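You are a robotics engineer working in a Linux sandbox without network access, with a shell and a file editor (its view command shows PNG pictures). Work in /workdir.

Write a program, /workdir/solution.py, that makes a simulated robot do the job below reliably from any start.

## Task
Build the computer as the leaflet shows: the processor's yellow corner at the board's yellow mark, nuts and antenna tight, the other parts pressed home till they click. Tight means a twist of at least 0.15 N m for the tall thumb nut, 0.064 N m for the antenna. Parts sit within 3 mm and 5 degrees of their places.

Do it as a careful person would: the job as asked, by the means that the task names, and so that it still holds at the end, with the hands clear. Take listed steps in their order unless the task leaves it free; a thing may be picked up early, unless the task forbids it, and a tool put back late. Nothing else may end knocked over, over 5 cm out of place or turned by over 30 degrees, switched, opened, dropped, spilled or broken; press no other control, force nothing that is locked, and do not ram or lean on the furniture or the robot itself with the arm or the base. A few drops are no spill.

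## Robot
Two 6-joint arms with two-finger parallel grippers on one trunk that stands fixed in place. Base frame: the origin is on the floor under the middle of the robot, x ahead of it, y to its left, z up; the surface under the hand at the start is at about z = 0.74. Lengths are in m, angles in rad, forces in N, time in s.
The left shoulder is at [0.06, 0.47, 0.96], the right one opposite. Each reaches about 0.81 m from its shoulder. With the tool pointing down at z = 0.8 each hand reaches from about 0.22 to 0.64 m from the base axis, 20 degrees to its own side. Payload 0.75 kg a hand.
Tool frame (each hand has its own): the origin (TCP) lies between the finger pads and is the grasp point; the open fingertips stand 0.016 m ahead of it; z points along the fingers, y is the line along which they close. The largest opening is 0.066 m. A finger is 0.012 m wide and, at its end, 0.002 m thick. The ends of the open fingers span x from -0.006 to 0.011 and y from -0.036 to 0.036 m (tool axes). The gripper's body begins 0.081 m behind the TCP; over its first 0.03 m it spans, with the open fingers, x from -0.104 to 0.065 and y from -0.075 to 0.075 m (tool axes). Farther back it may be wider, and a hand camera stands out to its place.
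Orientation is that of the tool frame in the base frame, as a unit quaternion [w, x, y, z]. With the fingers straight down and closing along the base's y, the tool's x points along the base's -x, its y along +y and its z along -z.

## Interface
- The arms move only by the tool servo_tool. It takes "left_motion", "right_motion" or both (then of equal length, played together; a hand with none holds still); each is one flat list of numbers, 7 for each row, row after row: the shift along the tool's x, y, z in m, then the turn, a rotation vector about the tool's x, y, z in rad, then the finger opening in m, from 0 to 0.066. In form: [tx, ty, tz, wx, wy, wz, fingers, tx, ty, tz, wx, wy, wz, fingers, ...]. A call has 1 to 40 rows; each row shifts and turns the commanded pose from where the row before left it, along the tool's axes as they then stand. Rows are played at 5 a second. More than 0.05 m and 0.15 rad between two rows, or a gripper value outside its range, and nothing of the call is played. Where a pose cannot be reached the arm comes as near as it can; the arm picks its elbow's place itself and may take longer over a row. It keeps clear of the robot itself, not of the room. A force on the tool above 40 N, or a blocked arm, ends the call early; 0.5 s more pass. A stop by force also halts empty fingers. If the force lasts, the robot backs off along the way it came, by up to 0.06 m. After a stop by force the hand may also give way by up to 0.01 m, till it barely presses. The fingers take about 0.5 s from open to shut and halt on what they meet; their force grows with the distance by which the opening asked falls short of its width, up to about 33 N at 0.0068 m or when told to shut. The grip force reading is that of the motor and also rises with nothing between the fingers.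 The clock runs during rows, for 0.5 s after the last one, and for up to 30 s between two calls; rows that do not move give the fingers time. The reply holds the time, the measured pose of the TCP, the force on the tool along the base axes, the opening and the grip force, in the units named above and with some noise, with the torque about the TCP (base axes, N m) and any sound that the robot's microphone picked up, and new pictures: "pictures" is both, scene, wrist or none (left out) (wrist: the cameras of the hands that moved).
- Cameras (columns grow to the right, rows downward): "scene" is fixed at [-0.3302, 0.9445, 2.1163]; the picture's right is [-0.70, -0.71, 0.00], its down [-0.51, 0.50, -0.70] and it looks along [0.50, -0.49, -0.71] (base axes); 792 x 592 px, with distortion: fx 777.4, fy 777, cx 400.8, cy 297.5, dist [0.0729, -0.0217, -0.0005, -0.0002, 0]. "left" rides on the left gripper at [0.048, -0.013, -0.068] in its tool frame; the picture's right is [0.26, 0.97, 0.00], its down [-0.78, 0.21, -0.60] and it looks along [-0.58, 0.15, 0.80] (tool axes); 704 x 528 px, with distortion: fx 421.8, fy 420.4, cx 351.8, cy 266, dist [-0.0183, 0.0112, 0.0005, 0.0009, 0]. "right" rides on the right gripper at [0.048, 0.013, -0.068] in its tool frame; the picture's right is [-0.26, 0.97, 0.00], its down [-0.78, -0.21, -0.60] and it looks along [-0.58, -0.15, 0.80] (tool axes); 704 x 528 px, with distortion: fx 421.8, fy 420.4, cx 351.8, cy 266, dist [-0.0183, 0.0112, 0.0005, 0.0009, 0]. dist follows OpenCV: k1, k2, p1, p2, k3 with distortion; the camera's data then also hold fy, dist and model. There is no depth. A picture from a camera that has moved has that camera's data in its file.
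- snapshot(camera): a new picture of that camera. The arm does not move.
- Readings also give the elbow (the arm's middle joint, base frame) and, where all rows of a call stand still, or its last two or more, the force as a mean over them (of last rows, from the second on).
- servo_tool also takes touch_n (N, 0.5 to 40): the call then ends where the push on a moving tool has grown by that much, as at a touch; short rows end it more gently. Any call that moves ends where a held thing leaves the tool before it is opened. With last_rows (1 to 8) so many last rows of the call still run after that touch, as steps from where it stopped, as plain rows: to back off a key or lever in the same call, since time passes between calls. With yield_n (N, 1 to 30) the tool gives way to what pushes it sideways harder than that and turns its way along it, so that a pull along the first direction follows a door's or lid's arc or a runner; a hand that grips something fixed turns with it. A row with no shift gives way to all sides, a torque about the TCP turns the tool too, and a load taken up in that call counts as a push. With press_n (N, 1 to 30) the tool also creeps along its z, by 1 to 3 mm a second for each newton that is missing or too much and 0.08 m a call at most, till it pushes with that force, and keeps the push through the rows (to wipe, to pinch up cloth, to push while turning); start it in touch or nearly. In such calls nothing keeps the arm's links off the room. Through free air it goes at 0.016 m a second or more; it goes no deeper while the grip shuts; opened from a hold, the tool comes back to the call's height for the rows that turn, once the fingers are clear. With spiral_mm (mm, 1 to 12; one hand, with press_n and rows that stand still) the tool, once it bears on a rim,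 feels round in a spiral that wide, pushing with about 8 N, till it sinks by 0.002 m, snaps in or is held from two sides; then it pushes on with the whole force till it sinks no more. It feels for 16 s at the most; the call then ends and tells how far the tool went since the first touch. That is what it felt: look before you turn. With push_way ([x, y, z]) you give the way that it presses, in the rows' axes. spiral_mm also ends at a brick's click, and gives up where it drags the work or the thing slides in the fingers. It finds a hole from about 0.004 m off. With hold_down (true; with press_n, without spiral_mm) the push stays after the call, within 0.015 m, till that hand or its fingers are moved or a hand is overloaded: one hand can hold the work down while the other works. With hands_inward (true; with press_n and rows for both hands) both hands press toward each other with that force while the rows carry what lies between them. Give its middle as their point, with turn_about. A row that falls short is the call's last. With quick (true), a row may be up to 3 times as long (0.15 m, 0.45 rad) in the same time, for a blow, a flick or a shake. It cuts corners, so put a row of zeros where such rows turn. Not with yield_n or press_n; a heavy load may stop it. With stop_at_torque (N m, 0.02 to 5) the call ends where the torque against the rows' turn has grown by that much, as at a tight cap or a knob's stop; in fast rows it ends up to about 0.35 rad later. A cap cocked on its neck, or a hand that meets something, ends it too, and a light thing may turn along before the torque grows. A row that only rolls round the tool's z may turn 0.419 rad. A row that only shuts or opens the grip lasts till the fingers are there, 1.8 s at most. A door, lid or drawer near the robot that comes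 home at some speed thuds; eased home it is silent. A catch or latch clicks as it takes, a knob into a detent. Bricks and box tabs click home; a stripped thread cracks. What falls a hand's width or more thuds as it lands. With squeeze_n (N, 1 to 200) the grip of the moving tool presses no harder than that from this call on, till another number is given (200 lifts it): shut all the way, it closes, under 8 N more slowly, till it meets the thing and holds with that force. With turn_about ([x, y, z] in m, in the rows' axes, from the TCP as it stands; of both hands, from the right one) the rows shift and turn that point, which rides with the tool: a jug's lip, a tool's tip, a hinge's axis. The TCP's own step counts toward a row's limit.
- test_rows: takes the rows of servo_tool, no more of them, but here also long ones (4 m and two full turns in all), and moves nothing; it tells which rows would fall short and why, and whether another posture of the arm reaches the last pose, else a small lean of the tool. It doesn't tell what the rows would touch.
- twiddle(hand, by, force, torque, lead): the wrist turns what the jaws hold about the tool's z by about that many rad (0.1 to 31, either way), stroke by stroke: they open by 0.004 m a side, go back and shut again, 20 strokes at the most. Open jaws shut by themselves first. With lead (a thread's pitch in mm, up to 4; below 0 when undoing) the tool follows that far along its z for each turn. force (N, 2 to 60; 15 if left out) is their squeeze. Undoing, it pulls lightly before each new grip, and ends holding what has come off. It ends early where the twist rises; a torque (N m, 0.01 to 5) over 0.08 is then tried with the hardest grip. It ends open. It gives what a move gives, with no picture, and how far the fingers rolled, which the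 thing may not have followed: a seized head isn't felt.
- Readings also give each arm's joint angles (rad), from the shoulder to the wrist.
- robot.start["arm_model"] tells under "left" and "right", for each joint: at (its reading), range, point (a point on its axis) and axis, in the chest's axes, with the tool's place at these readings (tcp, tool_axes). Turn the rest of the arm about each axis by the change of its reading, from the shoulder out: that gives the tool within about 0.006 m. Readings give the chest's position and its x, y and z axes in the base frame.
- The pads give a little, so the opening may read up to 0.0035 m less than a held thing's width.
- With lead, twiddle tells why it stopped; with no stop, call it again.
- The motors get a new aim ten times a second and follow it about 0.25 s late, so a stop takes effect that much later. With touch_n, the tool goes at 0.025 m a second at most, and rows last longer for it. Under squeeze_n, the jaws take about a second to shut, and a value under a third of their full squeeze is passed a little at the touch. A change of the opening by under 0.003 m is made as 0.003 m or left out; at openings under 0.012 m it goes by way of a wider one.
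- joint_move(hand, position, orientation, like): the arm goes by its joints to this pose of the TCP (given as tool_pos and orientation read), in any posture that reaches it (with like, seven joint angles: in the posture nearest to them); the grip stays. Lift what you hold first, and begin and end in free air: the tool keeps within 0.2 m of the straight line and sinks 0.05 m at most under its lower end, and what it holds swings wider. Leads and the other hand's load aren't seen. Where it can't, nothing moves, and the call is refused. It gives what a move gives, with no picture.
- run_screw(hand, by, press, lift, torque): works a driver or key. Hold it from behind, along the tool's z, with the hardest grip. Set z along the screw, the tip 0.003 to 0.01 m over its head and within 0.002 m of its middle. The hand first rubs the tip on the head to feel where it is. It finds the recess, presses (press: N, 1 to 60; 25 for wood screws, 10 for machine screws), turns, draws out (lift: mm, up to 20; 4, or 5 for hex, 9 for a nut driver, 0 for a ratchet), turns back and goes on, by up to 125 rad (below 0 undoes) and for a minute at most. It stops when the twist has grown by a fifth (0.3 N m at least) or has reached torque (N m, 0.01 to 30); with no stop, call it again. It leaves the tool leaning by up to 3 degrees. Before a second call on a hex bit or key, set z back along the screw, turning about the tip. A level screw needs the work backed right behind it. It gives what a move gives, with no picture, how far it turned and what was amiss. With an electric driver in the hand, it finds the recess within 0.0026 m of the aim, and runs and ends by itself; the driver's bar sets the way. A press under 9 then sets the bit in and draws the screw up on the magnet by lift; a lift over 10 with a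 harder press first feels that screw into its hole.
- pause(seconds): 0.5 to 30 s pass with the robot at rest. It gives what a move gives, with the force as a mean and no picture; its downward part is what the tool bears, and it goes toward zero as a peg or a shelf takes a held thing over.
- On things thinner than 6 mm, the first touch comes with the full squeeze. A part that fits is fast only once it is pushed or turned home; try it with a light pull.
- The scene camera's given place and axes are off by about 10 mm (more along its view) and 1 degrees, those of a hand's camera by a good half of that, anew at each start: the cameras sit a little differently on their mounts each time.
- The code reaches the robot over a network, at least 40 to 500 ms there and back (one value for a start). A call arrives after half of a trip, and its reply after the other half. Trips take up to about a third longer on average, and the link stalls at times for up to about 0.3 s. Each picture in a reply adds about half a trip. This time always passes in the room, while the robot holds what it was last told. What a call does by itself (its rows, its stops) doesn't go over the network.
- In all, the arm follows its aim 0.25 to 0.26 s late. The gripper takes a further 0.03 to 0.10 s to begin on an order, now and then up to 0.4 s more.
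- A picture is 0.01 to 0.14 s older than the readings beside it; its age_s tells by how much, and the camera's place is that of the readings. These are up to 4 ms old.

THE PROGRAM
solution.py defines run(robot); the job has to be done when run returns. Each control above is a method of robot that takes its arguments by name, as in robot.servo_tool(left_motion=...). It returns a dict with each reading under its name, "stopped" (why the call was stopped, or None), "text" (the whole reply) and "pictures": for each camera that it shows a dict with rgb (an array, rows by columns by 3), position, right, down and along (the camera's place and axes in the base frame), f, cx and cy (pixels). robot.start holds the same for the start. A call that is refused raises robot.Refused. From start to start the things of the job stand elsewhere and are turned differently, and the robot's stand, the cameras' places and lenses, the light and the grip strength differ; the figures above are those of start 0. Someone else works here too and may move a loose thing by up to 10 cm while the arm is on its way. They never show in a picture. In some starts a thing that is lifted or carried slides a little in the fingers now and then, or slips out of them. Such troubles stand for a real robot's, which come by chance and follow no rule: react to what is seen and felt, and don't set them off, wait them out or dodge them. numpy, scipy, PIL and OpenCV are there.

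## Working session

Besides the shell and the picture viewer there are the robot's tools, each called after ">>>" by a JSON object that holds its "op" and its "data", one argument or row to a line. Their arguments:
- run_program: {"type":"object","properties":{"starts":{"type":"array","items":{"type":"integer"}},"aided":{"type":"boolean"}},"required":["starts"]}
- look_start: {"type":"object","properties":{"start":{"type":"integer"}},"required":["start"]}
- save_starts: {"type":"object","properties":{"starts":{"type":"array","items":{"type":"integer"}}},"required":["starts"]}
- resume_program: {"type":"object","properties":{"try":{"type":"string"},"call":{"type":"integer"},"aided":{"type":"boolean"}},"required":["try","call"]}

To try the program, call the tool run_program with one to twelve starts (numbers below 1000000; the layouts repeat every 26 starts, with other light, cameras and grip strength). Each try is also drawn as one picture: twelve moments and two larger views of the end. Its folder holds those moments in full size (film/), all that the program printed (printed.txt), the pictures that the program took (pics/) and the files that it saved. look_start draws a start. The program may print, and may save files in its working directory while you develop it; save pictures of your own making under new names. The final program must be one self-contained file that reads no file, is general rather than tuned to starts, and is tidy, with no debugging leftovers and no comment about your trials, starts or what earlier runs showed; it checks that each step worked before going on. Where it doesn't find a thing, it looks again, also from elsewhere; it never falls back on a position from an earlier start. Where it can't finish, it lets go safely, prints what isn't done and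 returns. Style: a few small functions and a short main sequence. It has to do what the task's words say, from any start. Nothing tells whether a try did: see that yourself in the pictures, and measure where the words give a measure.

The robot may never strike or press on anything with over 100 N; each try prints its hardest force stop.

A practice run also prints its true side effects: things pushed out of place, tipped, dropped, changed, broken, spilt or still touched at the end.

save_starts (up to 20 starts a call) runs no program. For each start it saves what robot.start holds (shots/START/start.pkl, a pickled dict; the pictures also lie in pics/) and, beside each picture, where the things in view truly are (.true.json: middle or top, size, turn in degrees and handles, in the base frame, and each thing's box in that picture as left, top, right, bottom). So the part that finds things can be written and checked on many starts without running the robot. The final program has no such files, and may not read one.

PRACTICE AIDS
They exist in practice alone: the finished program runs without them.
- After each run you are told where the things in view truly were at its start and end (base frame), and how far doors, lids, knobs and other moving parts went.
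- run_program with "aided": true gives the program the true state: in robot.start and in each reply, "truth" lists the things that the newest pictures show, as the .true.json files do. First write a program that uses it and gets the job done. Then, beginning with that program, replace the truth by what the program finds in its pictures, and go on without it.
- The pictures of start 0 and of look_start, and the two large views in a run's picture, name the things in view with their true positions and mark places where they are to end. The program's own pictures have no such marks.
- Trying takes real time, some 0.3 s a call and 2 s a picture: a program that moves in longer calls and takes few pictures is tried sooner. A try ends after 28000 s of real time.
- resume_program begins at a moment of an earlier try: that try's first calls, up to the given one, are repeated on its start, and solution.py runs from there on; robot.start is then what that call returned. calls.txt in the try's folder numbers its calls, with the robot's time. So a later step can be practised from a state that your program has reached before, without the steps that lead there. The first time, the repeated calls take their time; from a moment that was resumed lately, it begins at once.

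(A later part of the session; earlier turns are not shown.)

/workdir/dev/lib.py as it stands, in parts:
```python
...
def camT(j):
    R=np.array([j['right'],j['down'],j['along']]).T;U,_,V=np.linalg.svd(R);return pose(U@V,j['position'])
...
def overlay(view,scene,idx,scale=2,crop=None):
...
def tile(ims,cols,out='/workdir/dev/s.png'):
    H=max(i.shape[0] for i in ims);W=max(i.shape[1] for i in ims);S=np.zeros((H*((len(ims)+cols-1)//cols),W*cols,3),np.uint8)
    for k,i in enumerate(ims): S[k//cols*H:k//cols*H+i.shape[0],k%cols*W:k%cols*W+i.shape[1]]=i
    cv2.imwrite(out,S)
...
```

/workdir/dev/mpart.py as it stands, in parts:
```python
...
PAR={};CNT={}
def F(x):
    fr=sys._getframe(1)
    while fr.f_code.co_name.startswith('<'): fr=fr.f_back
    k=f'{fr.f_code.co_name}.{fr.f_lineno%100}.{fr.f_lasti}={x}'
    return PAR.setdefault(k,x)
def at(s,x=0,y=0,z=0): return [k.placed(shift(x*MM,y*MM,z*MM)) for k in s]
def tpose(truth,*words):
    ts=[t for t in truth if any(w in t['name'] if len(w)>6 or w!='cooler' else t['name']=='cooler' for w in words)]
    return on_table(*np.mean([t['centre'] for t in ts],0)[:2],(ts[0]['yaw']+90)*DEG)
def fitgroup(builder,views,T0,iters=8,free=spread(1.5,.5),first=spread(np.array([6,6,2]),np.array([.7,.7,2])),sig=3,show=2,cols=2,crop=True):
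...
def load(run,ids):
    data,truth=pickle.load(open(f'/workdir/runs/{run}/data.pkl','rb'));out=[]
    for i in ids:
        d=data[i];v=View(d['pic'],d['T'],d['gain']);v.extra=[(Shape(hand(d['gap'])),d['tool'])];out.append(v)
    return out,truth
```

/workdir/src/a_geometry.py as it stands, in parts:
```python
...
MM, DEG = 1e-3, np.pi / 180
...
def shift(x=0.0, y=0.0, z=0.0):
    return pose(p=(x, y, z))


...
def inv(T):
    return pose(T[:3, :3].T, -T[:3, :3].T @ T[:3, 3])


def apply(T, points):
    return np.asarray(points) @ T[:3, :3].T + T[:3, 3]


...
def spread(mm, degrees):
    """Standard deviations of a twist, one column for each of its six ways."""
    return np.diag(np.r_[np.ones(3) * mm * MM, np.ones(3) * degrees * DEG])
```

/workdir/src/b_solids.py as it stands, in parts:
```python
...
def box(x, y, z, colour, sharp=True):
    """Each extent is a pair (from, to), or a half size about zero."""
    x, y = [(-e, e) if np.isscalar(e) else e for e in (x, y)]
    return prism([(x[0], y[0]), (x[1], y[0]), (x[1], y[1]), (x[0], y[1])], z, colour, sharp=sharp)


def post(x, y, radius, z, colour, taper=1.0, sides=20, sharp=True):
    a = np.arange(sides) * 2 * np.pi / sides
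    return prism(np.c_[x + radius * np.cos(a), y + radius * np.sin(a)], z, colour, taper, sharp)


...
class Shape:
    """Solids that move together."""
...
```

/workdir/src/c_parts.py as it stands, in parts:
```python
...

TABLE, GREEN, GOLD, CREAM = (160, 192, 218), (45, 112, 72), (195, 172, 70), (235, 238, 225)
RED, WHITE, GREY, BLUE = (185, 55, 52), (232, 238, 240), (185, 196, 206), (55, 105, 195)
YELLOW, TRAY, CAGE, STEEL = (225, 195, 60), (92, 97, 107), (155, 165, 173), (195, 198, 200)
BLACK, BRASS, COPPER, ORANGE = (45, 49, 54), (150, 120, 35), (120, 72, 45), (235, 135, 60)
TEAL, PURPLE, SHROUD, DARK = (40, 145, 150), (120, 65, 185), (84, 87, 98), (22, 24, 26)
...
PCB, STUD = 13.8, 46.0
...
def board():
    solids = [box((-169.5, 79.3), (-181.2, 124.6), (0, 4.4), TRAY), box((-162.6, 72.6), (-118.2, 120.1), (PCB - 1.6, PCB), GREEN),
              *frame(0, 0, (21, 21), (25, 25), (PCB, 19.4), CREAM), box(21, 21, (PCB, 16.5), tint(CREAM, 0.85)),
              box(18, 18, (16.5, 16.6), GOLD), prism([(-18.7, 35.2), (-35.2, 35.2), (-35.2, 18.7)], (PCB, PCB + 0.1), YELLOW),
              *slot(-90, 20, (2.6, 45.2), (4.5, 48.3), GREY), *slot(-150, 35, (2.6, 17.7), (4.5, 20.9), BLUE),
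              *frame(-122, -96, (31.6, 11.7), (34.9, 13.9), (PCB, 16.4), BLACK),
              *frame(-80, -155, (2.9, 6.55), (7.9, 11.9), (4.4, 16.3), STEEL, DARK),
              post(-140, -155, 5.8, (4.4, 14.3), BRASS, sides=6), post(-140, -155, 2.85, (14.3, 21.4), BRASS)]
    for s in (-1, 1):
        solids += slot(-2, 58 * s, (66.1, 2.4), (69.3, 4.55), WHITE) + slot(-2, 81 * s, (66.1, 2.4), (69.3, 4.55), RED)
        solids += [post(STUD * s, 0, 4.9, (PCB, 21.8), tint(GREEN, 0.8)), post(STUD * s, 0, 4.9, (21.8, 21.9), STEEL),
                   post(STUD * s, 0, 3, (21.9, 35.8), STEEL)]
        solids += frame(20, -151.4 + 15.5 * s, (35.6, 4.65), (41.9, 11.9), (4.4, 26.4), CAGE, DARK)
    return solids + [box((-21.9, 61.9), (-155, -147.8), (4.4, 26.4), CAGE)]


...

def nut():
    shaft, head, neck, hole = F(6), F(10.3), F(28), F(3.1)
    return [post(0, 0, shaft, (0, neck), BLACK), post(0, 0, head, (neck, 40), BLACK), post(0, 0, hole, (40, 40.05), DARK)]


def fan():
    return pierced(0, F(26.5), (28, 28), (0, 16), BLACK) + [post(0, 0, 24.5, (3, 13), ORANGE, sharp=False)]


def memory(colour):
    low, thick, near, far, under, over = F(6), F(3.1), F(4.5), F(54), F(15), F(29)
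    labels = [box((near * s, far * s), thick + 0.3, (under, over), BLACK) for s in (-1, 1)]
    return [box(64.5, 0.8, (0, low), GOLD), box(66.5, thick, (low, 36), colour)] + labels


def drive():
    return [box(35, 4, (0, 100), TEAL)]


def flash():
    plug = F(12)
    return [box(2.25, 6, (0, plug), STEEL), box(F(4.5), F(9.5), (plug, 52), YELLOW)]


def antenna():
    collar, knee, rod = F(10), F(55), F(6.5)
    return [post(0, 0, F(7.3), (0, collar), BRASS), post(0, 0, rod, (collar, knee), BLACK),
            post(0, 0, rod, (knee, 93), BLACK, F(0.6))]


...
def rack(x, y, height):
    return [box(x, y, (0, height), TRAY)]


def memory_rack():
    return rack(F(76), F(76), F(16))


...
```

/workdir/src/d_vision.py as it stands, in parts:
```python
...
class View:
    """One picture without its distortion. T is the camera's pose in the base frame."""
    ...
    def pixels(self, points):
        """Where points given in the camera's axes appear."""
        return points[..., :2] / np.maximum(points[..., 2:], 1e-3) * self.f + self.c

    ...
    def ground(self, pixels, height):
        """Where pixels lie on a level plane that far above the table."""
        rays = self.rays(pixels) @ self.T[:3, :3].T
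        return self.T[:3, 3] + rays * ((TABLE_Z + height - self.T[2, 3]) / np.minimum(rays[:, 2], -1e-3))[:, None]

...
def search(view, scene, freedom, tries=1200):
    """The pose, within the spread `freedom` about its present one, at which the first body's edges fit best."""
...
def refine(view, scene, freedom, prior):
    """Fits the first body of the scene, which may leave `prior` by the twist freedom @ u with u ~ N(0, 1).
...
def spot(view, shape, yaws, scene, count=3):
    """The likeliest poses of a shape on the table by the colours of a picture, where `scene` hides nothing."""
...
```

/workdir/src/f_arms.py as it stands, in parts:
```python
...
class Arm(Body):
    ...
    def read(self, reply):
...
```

View /workdir/dev/s.png

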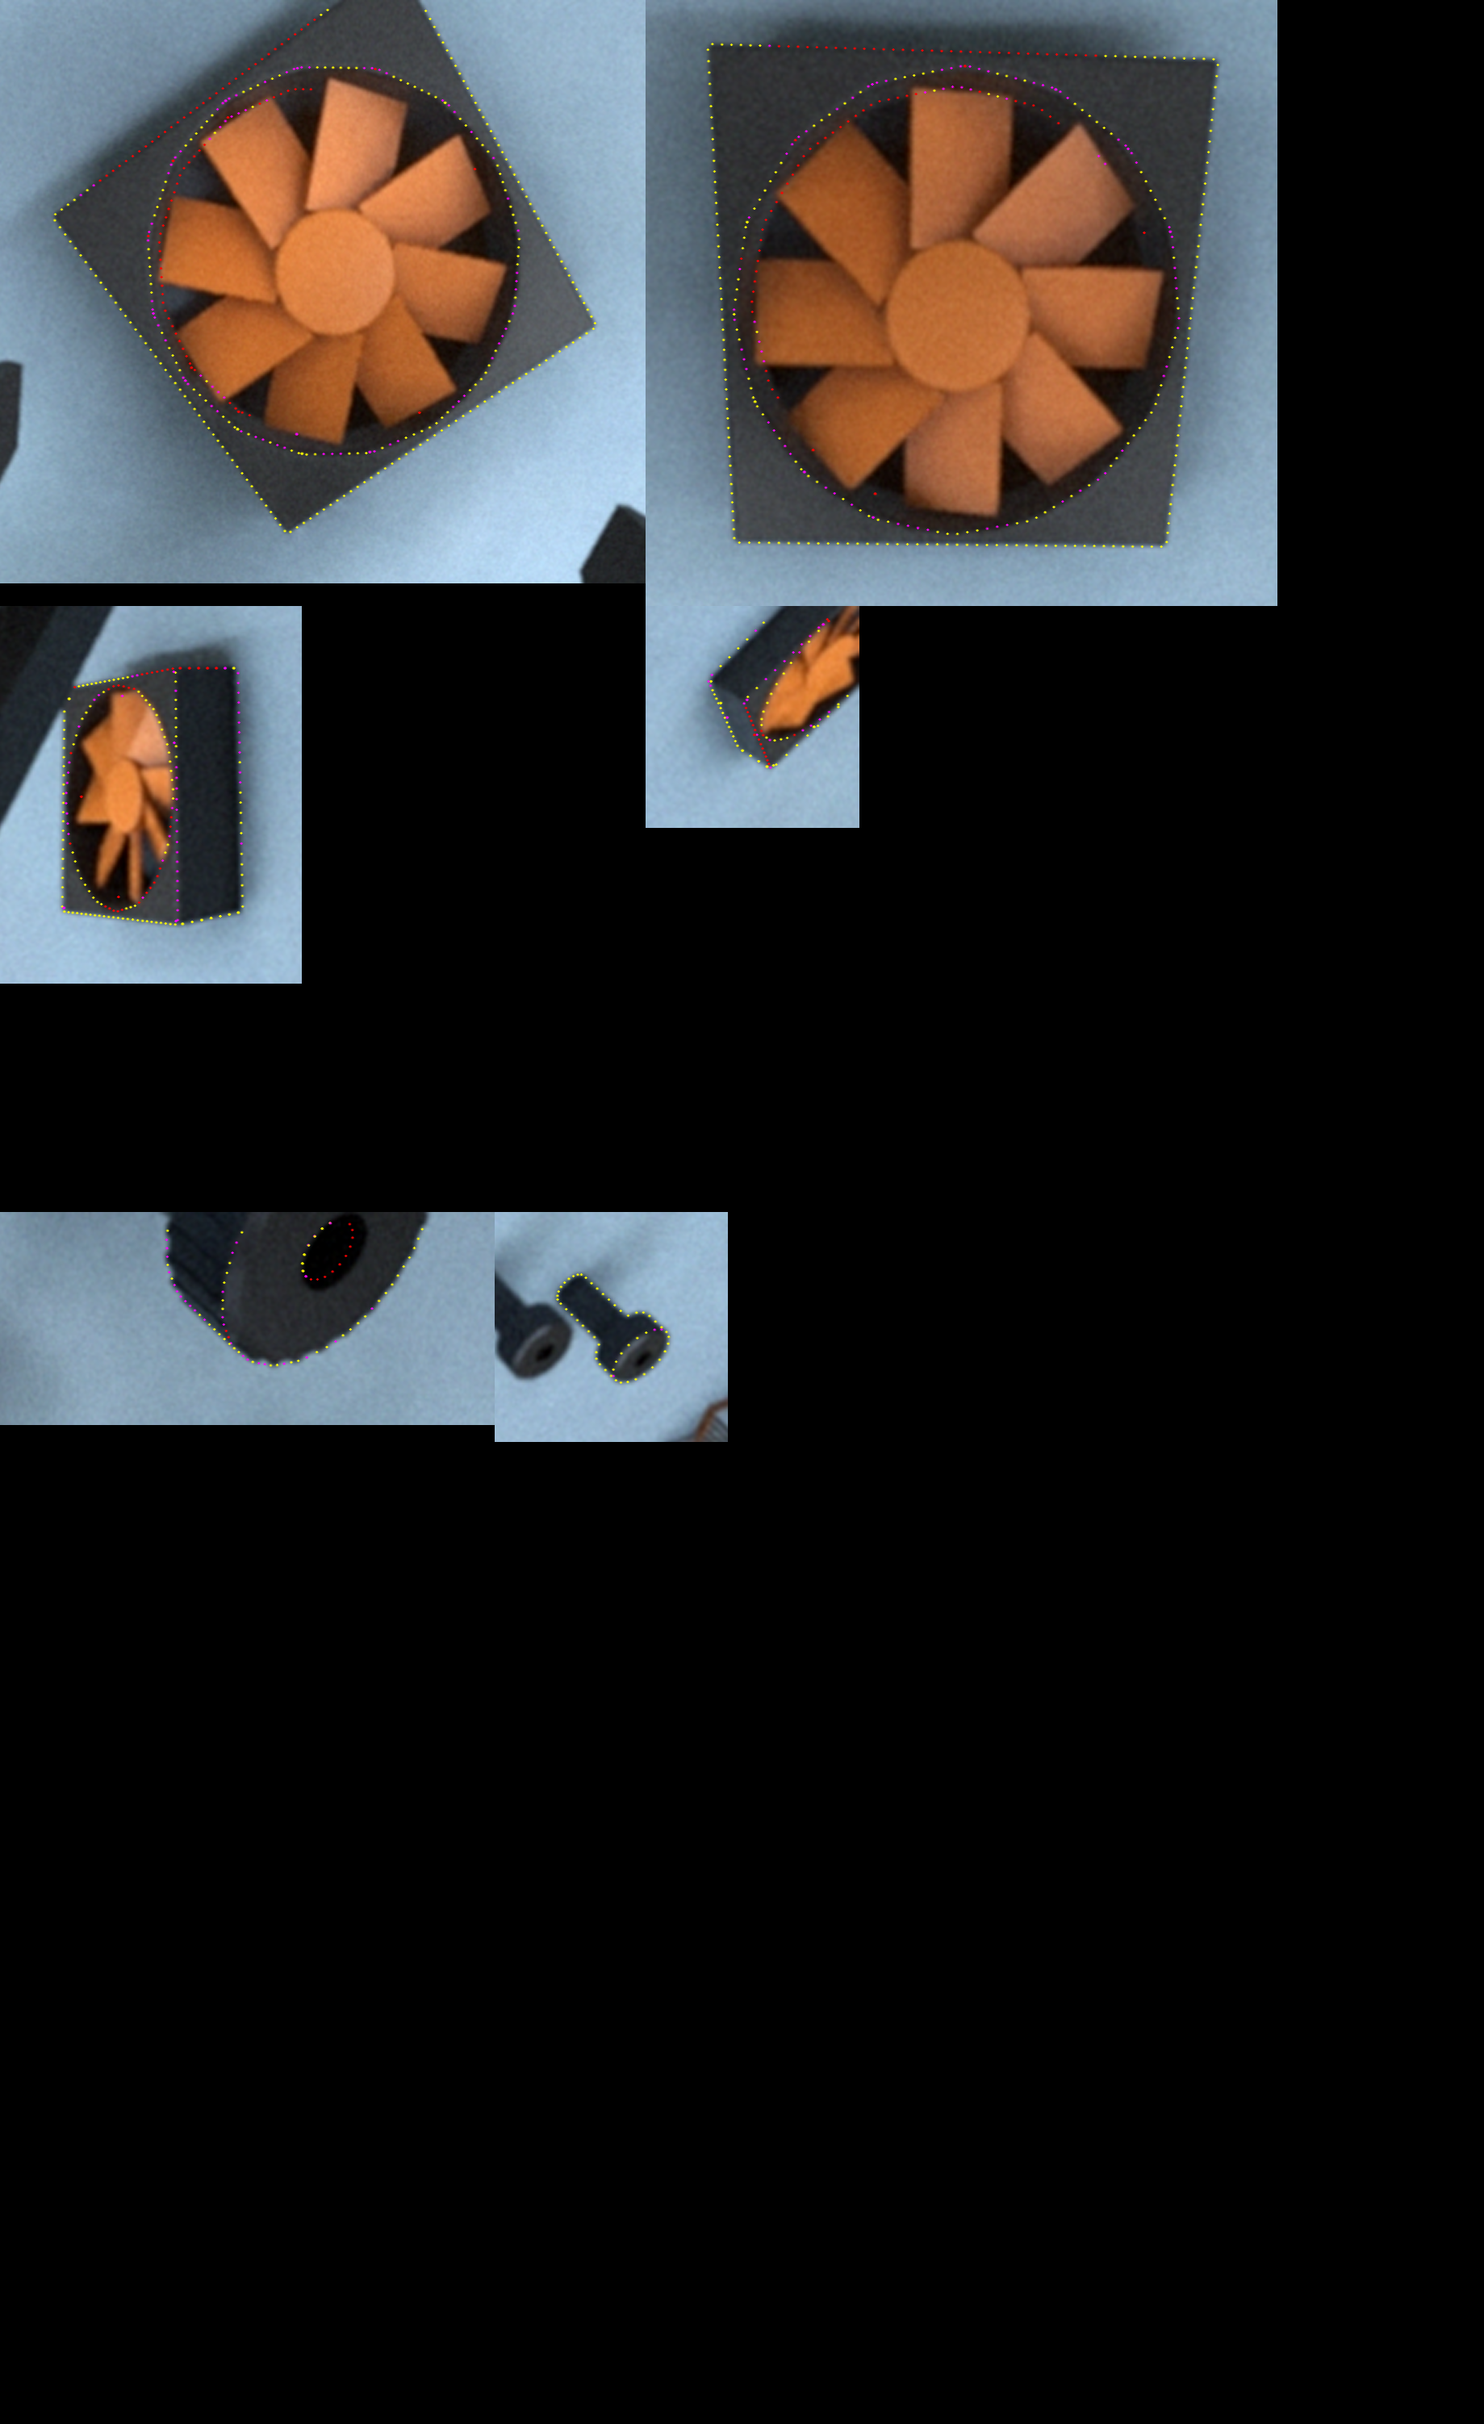

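```bash
cd /workdir && python3 - <<'E'
s=open('src/c_parts.py').read()
a=s.index('def nut():');b=s.index('def memory(')
s=s[:a]+'''def nut():
    return [post(0, 0, 5.9, (0, 30), BLACK), post(0, 0, 10.4, (30, 40), BLACK), post(0, 0, 3, (40, 40.05), DARK)]


def fan():
    return [box(28, 28, (0, 16), BLACK), post(0, 0, 26.7, (16, 16.05), DARK, sides=32), post(0, 0, 22, (16.05, 16.1), ORANGE, sharp=False)]


'''+s[b:]
s=s.replace("(235, 135, 60)","(185, 108, 55)").replace("(45, 49, 54)","(50, 53, 58)")
open('src/c_parts.py','w').write(s)
E
cat > dev/t.py <<'E'
exec(open('/workdir/dev/mpart.py').read())
ids=[4,23,24,3,26,34]
vs,truth=load('009_start3',ids)
data,_=pickle.load(open('runs/009_start3/data.pkl','rb'))
B=data[38]['B'];ims=[]
for v in vs[:4]:
    sc=[(Shape(board()),B)]+v.extra
    T=search(v,sc,spread(1.5,.3));sc[0]=(sc[0][0],T);refine(v,sc,spread(2,1),T)
    ims.append(overlay(v,sc,[0],1))
tile(ims,2)
E
time python3 dev/t.py
```

```text
real	0m0.952s
user	0m1.494s
sys	0m0.126s
```

View /workdir/dev/s.png

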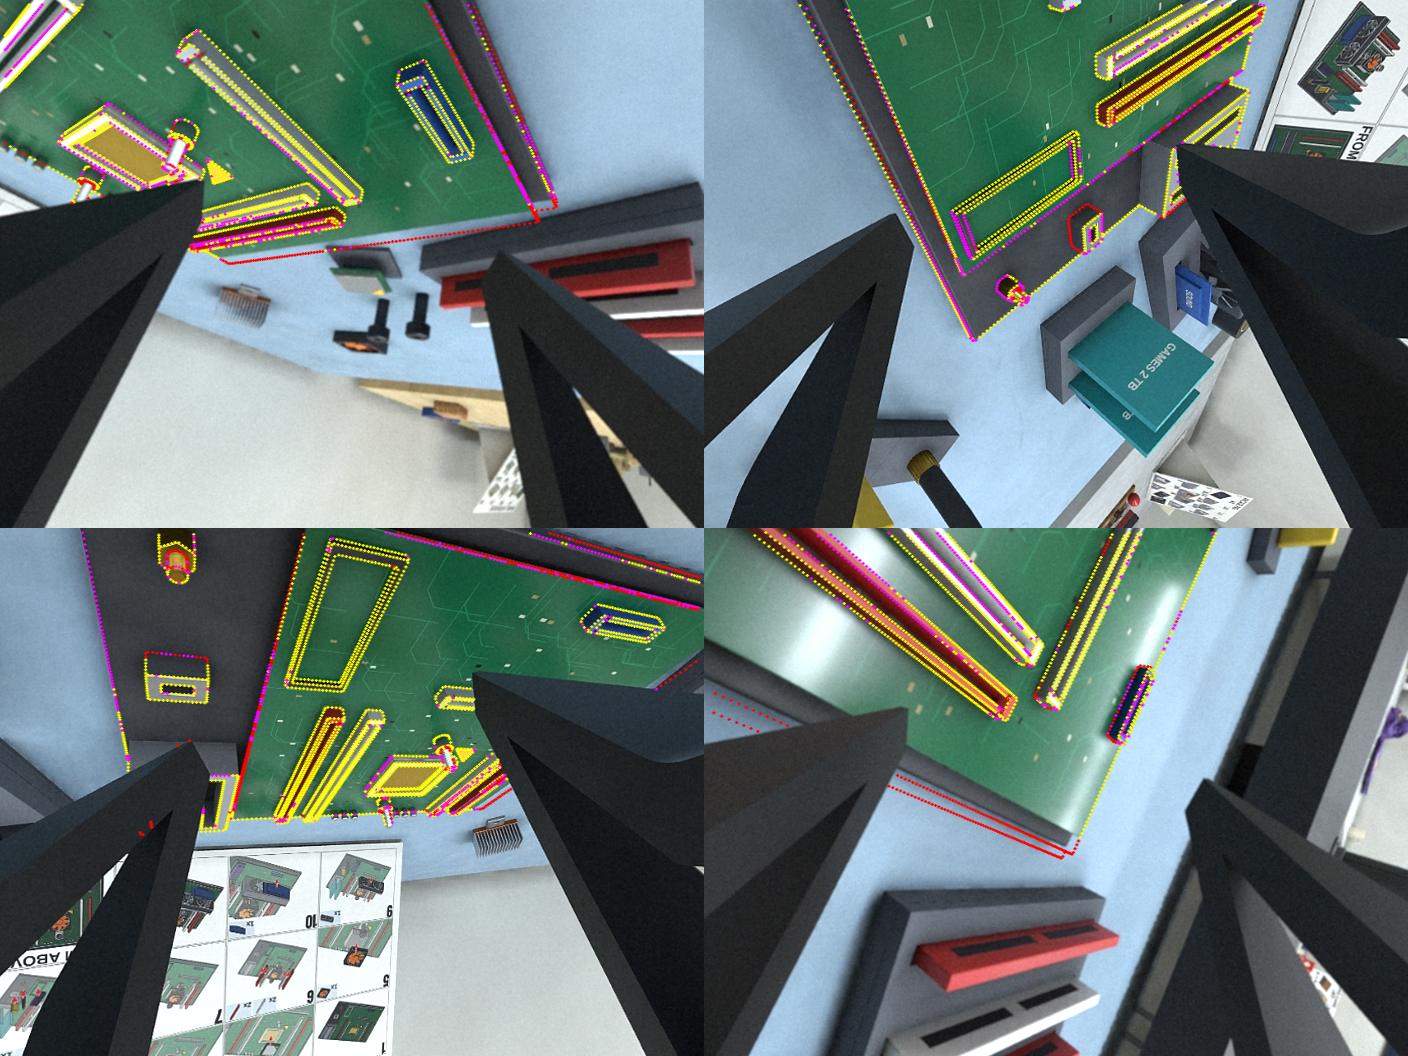

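```bash
cd /workdir && python3 - <<'E'
s=open('src/c_parts.py').read()
s=s.replace("box((-169.5, 79.3), (-181.2, 124.6), (0, 4.4), TRAY), box((-162.6, 72.6), (-118.2, 120.1), (PCB - 1.6, PCB), GREEN)",
"box((F(-169.5), F(79.3)), (F(-181.2), F(115)), (F(-2), F(4.4)), TRAY), box((F(-162.6), F(72.6)), (F(-118.2), F(110)), (PCB - F(1.6), PCB), GREEN)")
open('src/c_parts.py','w').write(s)
E
cat > dev/t.py <<'E'
exec(open('/workdir/dev/mpart.py').read())
ids=[0,1,18,21,2,3,4,19,20,22,23,24,37,38,26,14,16]
vs,truth=load('009_start3',ids)
data,_=pickle.load(open('runs/009_start3/data.pkl','rb'))
B=data[38]['B'];ims=[]
obs=fitgroup(board,vs,B,sig=4,first=spread(1.5,.3))
sh=Shape(board())
tile([overlay(o['view'],[(sh,o['T'][0])]+o['view'].extra,[0],1) for o in obs[:4]],2)
E
time python3 dev/t.py
```

```text
q [0.44, 0.46, 0.49, 0.63, 0.57, 0.52, 0.52, 0.49, 0.66, 0.61, 0.7, 0.62, 0.64, 0.63, 0.31, 0.35]
board.87.24=-169.5=-169.66 board.87.44=79.3=79.35 board.87.66=-181.2=-181.70 board.87.86=115=117.70 board.87.108=-2=-2.99 board.87.128=4.4=3.69 board.87.178=-162.6=-162.51 board.87.198=72.6=72.70 board.87.220=-118.2=-118.66 board.87.240=110=110.04 board.87.272=1.6=0.08
[-2.4 -3.8 -2.5 -0.1  0.2 -0.4]
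[-1.4 -3.2 -1.3 -0.  -0.1 -0.1]
[-2.3 -3.  -0.9 -0.  -0.1 -0.1]
[-0.2 -0.1  0.4  0.  -0.  -0.1]
[-1.1 -3.6  0.3  0.2  0.1 -0.3]
[-2.7 -2.4 -0.6  0.1 -0.2 -0.2]
[-2.1 -3.3 -1.6 -0.3  0.1 -0.5]
[-1.9 -2.3 -0.5 -0.2  0.  -0.4]
[ 0.4 -0.2  0.3 -0.1 -0.1  0.1]
[-0.4 -0.7 -0.8 -0.2  0.1  0.1]
[-0.2 -0.2 -0.7 -0.1 -0.1  0.2]
[-0.3  1.   0.4 -0.1  0.   0.1]
[-0.9  0.1 -0.4 -0.   0.1  0. ]
[ 0.1 -0.   0.1 -0.1 -0.1 -0. ]
[0. 0. 0. 0. 0. 0.]
[-4.6 -1.6 -1.4  0.   0.  -0.3]
[-1.2 -5.5  1.5 -0.   0.1 -0.4]
[22 24 26] seen [37. 41. 44.] [ 51.  20.  62.  39.  50.  40.  38.  39. 106.]
[27 52 97] seen [24. 50. 91.] [58. 58. 34. 30. 59. 90. 52. 62. 54. 30. 50. 64. 27. 73.]
[36 89 57] seen [ 62. 109.  86.] [ 97.  84.  86.  65.  93.  97.  84.  82.  70.  88.  76.  62. 121.  98.]
[ 45 112  72] seen [ 52. 112.  77.] [ 81. 100. 104.  94.  76. 117.  79.  78.  74.  76.  74.  73.  74.  88. 113.  86.]
[50 53 58] seen [60. 77. 73.] [59. 72. 81. 84. 68. 66. 75. 52. 49. 77. 85. 77. 62.]
[ 55 105 195] seen [ 53. 102. 169.] [111.  89. 107.  70. 130.  74. 108. 128. 124. 117.  99. 152.  69. 116. 109.]
[ 92  97 107] seen [71. 76. 80.] [66. 81. 82. 96. 69. 75. 64. 76. 76. 88. 70. 59. 90. 95. 52. 62.]
[92 27 26] seen [87. 25. 21.] [59. 46. 47. 34. 50. 43. 83. 53. 46. 39. 41. 37. 33. 34. 63.]
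[ 92  98 103] seen [ 94. 106. 111.] [130.  69.  89.  53. 106.  81. 123. 119. 104.  71. 120.  78.  49. 118. 158.]
[116 119 120] seen [114. 119. 120.] [137. 116. 139. 104. 137. 122. 144. 134. 118. 102. 111. 117. 102.  96. 187.]
[155 165 173] seen [133. 144. 154.] [180. 170. 152. 123. 128. 154. 134. 139. 144.]
[185  55  52] seen [156.  61.  53.] [ 97. 115. 100.  79.  95. 119.  82.  92. 103.  80.  75.  78.  87.  81.  95.  91.]
[185 196 206] seen [169. 188. 193.] [197. 164. 233. 140. 201. 136. 174. 214. 201. 211. 166. 161. 217. 133. 187. 180.]
[195 172  70] seen [181. 154.  65.] [133. 171. 151. 150. 128. 129. 127. 134. 135. 123. 123. 145. 154. 130.]
[195 198 200] seen [173. 188. 189.] [150. 178. 185. 271. 229. 247. 158. 185. 184.  86. 119. 201. 192. 184. 136.]
[199 202 191] seen [184. 186. 168.] [208. 189. 199. 153. 179. 170. 185. 199. 185. 141. 172. 138. 175. 179.]
[225 195  60] seen [259. 223.  77.] [189. 206. 199. 188. 180. 188. 182. 186. 174. 184. 162. 183. 209. 167.]
[232 238 240] seen [208. 218. 218.] [224. 223. 228. 192. 217. 235. 233. 219. 237. 202. 200. 180. 212. 196. 189. 191.]
[235 238 225] seen [232. 236. 218.] [248. 244. 253. 224. 234. 223. 233. 251. 237. 183. 217. 214. 211. 210.]
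[150 120  35] seen [129. 107.  50.] [ 95.  86. 124.  55.  69. 124.  95. 127.  73.]
real	0m7.709s
user	0m9.478s
sys	0m0.351s
```

View /workdir/dev/s.png

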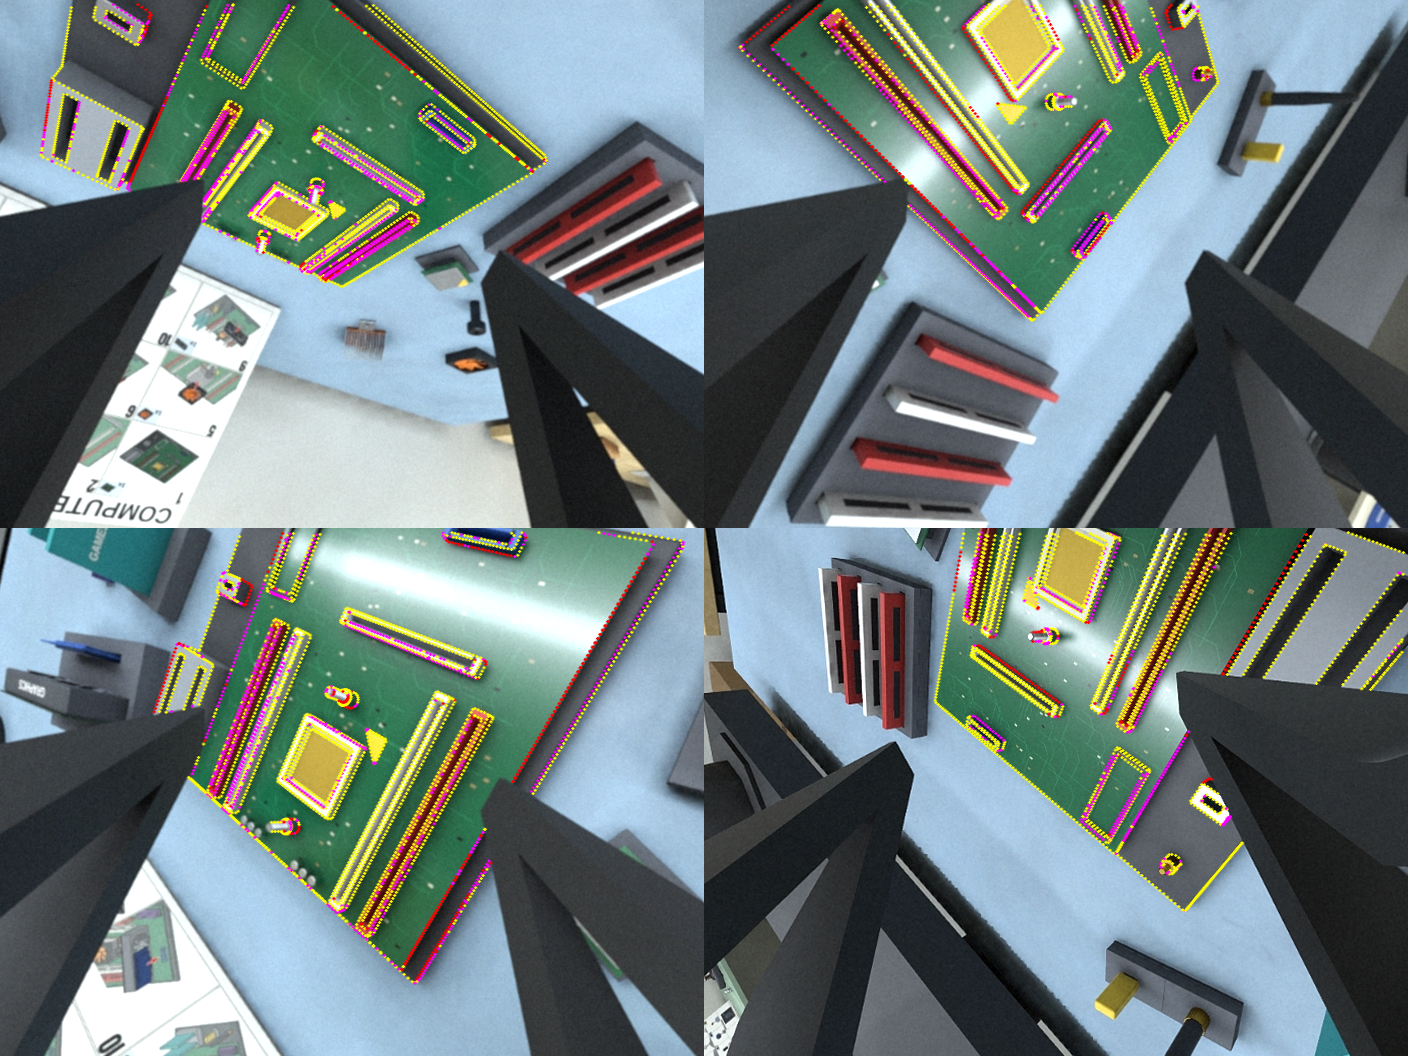

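```bash
cd /workdir && cat > dev/t.py <<'E'
exec(open('/workdir/dev/mpart.py').read())
ims=[]
for s in (0,3,7,12,18,21):
    st=pickle.load(open(f'shots/{s}/start.pkl','rb'));p=st['pictures']['scene'];v=View(p,camT(p))
    px=np.stack(np.meshgrid(*[np.arange(4,n,8) for n in v.size]),-1).reshape(-1,2);x,y,_=v.ground(px,0).T
    c=v.rgb[px[:,1],px[:,0]][(x>.2)&(x<.8)&(abs(y)<.65)];c=c[c.sum(1)>.7*np.percentile(c.sum(1),85)];v.rgb*=np.float32(np.array(TABLE)/np.median(c,0))
    sh=Shape(board());T=spot(v,sh,np.arange(-45,46,15)*DEG,[])[0][1]
    sc=[(sh,T)];T=search(v,sc,spread(np.array([20,20,2]),np.array([.5,.5,6])));sc=[(sh,T)];print(refine(v,sc,spread(5,2),T)[:2])
    c=v.pixels(apply(inv(v.T)@sc[0][1],(-.04,0,0)))
    ims.append(overlay(v,sc,[0],3,(c[0]-90,c[1]-65,c[0]+90,c[1]+65)))
tile(ims,3)
E
time python3 dev/t.py
```

```text
(np.float64(0.4268085396090836), 899)
(np.float64(0.7911639217981052), 900)
(np.float64(0.6898021121402095), 900)
(np.float64(0.7128755451351518), 900)
(np.float64(0.7549359555145206), 900)
(np.float64(0.6004708251657871), 900)
real	0m4.228s
user	0m5.078s
sys	0m0.164s
```

View /workdir/dev/s.png

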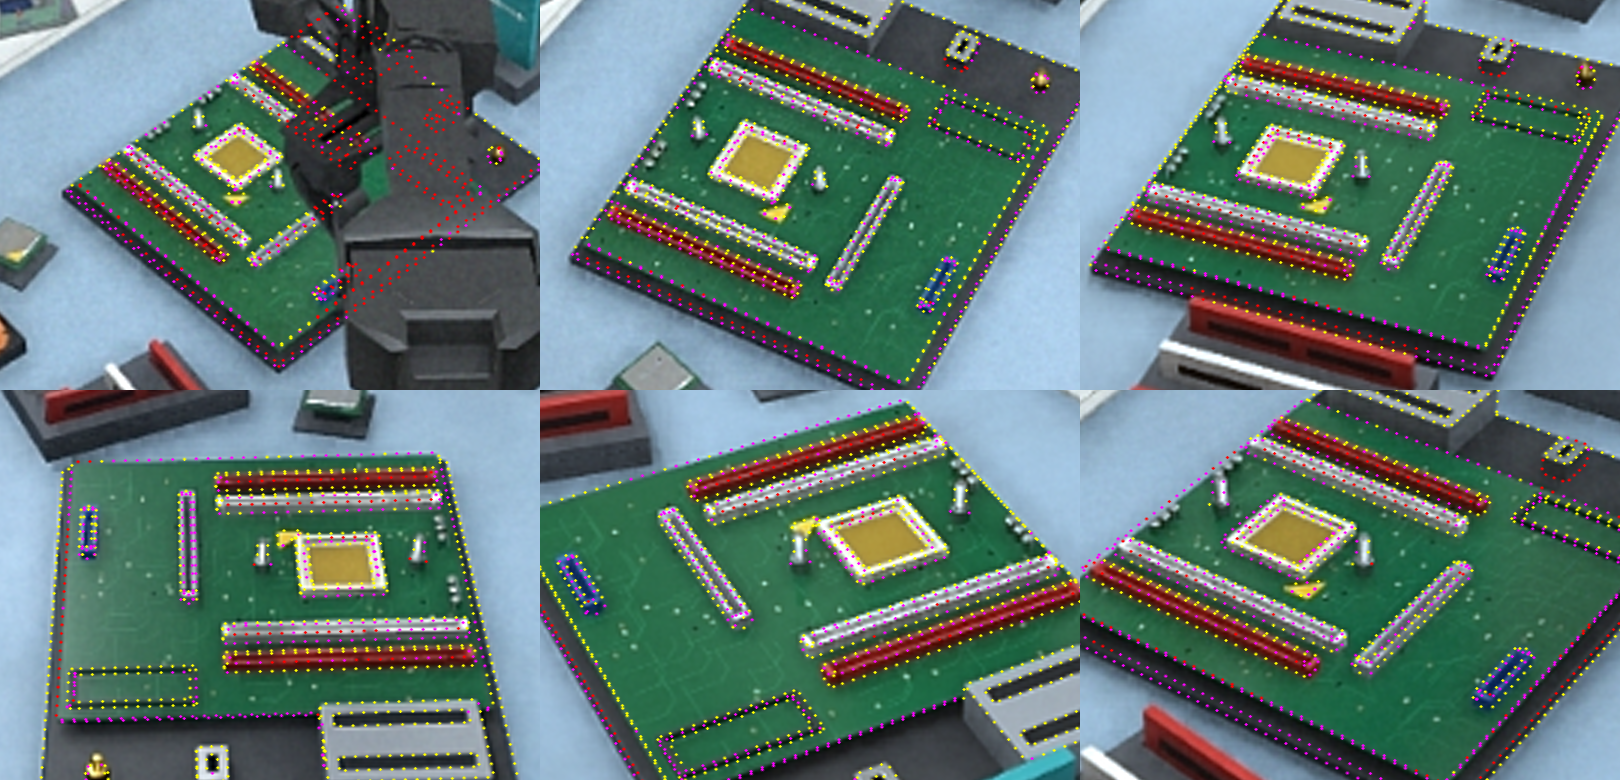

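```bash
cd /workdir && python3 - <<'E'
s=open('src/c_parts.py').read()
s=s.replace("box((F(-169.5), F(79.3)), (F(-181.2), F(115)), (F(-2), F(4.4)), TRAY), box((F(-162.6), F(72.6)), (F(-118.2), F(110)), (PCB - F(1.6), PCB), GREEN)",
"box((-169.5, 79.5), (-181.5, 117.3), (-3.4, 4.2), TRAY), box((-162.5, 72.6), (-118.5, 110.1), (PCB - 1, PCB), GREEN)")
s=s.replace("(45, 112, 72), (195, 172, 70)","(50, 112, 76), (182, 155, 65)").replace("(185, 55, 52), (232, 238, 240), (185, 196, 206), (55, 105, 195)","(160, 58, 52), (215, 222, 222), (175, 190, 197), (53, 102, 175)").replace("(92, 97, 107), (155, 165, 173)","(78, 82, 88), (140, 150, 160)")
open('src/c_parts.py','w').write(s)
E
sed -i 's/    for k,a in acc.items(): print.*/    for k,a in acc.items(): print(np.int32(k),"seen",np.median(a,0).round(),end="; ")/' dev/mpart.py
cat > dev/t.py <<'E'
exec(open('/workdir/dev/mpart.py').read())
vs,truth=load('009_start3',[14,15,16,17,3,1])
def g():
    p=F(19)
    return memory_rack()+sum([at(memory(c),0,y*p,5) for c,y in((RED,-3),(WHITE,-1),(RED,1),(WHITE,3))],[])
T=tpose(truth,'memory')@shift(z=-.005)
fitgroup(g,vs,T,iters=12,sig=4,first=spread(3,.7),cols=3)
im=cv2.imread('dev/s.png');cv2.imwrite('dev/s.png',cv2.resize(im,None,fx=.7,fy=.7,interpolation=cv2.INTER_AREA))
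E
time python3 dev/t.py
```

```text
q [0.67, 0.79, 0.78, 0.61, 0.74, 0.72]
g.4.14=19=19.18 memory_rack.71.24=76=75.53 memory_rack.71.44=76=75.62 memory_rack.71.64=16=19.99 memory.30.14=6=6.00(±4.0) memory.30.34=3.1=3.53 memory.30.54=4.5=5.11 memory.30.74=54=55.46 memory.30.94=15=20.57 memory.30.114=29=27.31
[-4.2 -1.8 -2.8  0.1  0.1  0. ]
[ 0.2  0.  -1.6  0.4  0.1 -0. ]
[ 0.8 -4.6  0.2  0.1 -0.   0.2]
[-1.  -0.2 -2.6  0.   0.1  0. ]
[-4.4  0.2 -2.9  0.1 -0.   0.3]
[-3.2 -1.2 -3.9  0.   0.1  0.3]
[50 53 58] seen [50. 41. 44.]; [78 82 88] seen [82. 87. 96.]; [160  58  52] seen [177.  65.  67.]; [215 222 222] seen [206. 216. 221.]; 
real	0m2.259s
user	0m2.690s
sys	0m0.121s
```

View /workdir/dev/s.png

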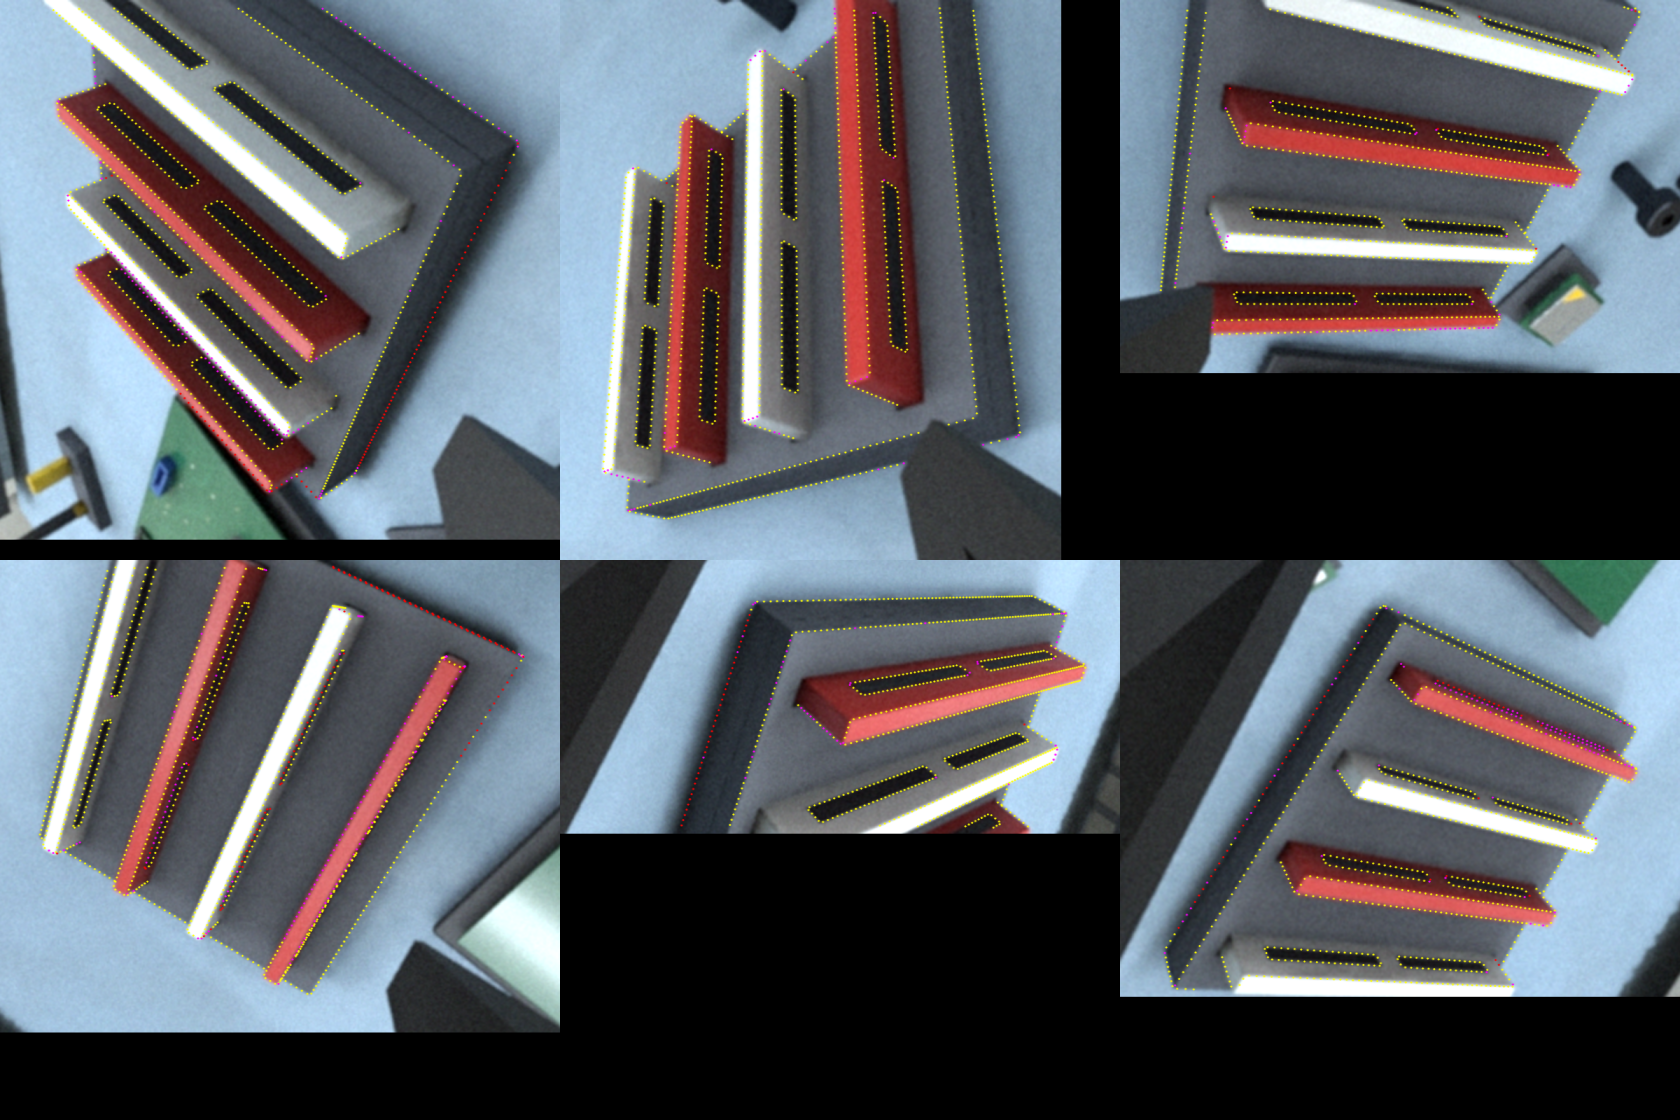

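```bash
cd /workdir && python3 - <<'E'
s=open('src/c_parts.py').read()
s=s.replace("F(6), F(3.1), F(4.5), F(54), F(15), F(29)","F(6), 3.45, 5, 55, 20.3, 27.2").replace("thick + 0.3","thick + 0.15").replace("box(66.5, thick","box(66, thick")
s=s.replace("rack(F(76), F(76), F(16))","rack(75, 75, 20)")
open('src/c_parts.py','w').write(s)
E
cat > dev/t.py <<'E'
exec(open('/workdir/dev/mpart.py').read())
vs,truth=load('009_start3',[25,26,27,28,33,35,23])
def g():
    p=F(24)
    return rack(F(43),F(43),F(20))+at(drive(),0,p,4)+at(drive(),0,-p,4)
T=tpose(truth,'teal drive')@shift(z=-.005)
fitgroup(g,vs[:6],T,iters=12,sig=4,first=spread(3,.7),cols=3)
im=cv2.imread('dev/s.png');a=cv2.resize(im,None,fx=.5,fy=.5,interpolation=cv2.INTER_AREA)
PAR.clear()
vs,truth=load('009_start3',[29,30,31,32,21,1])
def g():
    return rack(F(17),F(55),F(13))+at(flash(),0,30,4)+at(antenna(),0,-30,15)
T=tpose(truth,'flash stick','antenna')@shift(z=-.005)
fitgroup(g,vs[:6],T,iters=12,sig=4,first=spread(3,.7),cols=3)
im=cv2.imread('dev/s.png');b=cv2.resize(im,None,fx=.6,fy=.6,interpolation=cv2.INTER_AREA)
cv2.imwrite('dev/s.png',np.vstack([np.pad(x,((0,0),(0,max(a.shape[1],b.shape[1])-x.shape[1]),(0,0))) for x in (a,b)]))
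E
time python3 dev/t.py
```

```text
q [0.51, 0.72, 0.52, 0.59, 0.63, 0.62]
g.4.14=24=24.00 g.5.46=43=43.00 g.5.66=43=43.80(±0.2) g.5.86=20=21.62
[ 2.2 -0.1 -0.1  0.   0.   0.4]
[ 1.8  0.2 -0.1  0.   0.1  0.5]
[ 2.7  1.3  1.5 -0.   0.   0.5]
[ 2.7 -0.1  0.7  0.1  0.3  0.2]
[ 1.5 -0.6 -0.7 -0.   0.2  0.5]
[ 2.1 -0.6  0.2  0.   0.1  0.7]
[ 40 145 150] seen [ 52. 146. 159.]; [78 82 88] seen [67. 73. 81.]; q [0.75, 0.61, 0.68, 0.66, 0.8, 0.64]
g.12.24=17=17.82 g.12.44=55=55.15 g.12.64=13=14.90 flash.40.14=12=13.68(±0.2) flash.41.84=4.5=4.11 flash.41.104=9.5=9.11 antenna.45.14=10=12.40 antenna.45.34=55=53.39(±0.3) antenna.45.54=6.5=6.76 antenna.46.92=7.3=7.26 antenna.47.204=0.6=0.62
[ 0.6 -0.2 -1.   0.1  0.6  0.5]
[ 2.4  0.1  1.  -0.4 -0.7  0.6]
[2.2 0.1 0.6 0.1 0.1 0.7]
[ 1.1 -0.5 -0.  -0.1  0.1  0.6]
[-0.   0.7 -0.9  0.3  0.7  0.3]
[-6.5 -4.7 -4.2 -0.4  0.6  1. ]
[50 53 58] seen [51. 59. 65.]; [78 82 88] seen [ 96. 104. 113.]; [150 120  35] seen [91. 76. 33.]; [225 195  60] seen [203. 182.  70.]; 
real	0m3.442s
user	0m4.185s
sys	0m0.195s
```

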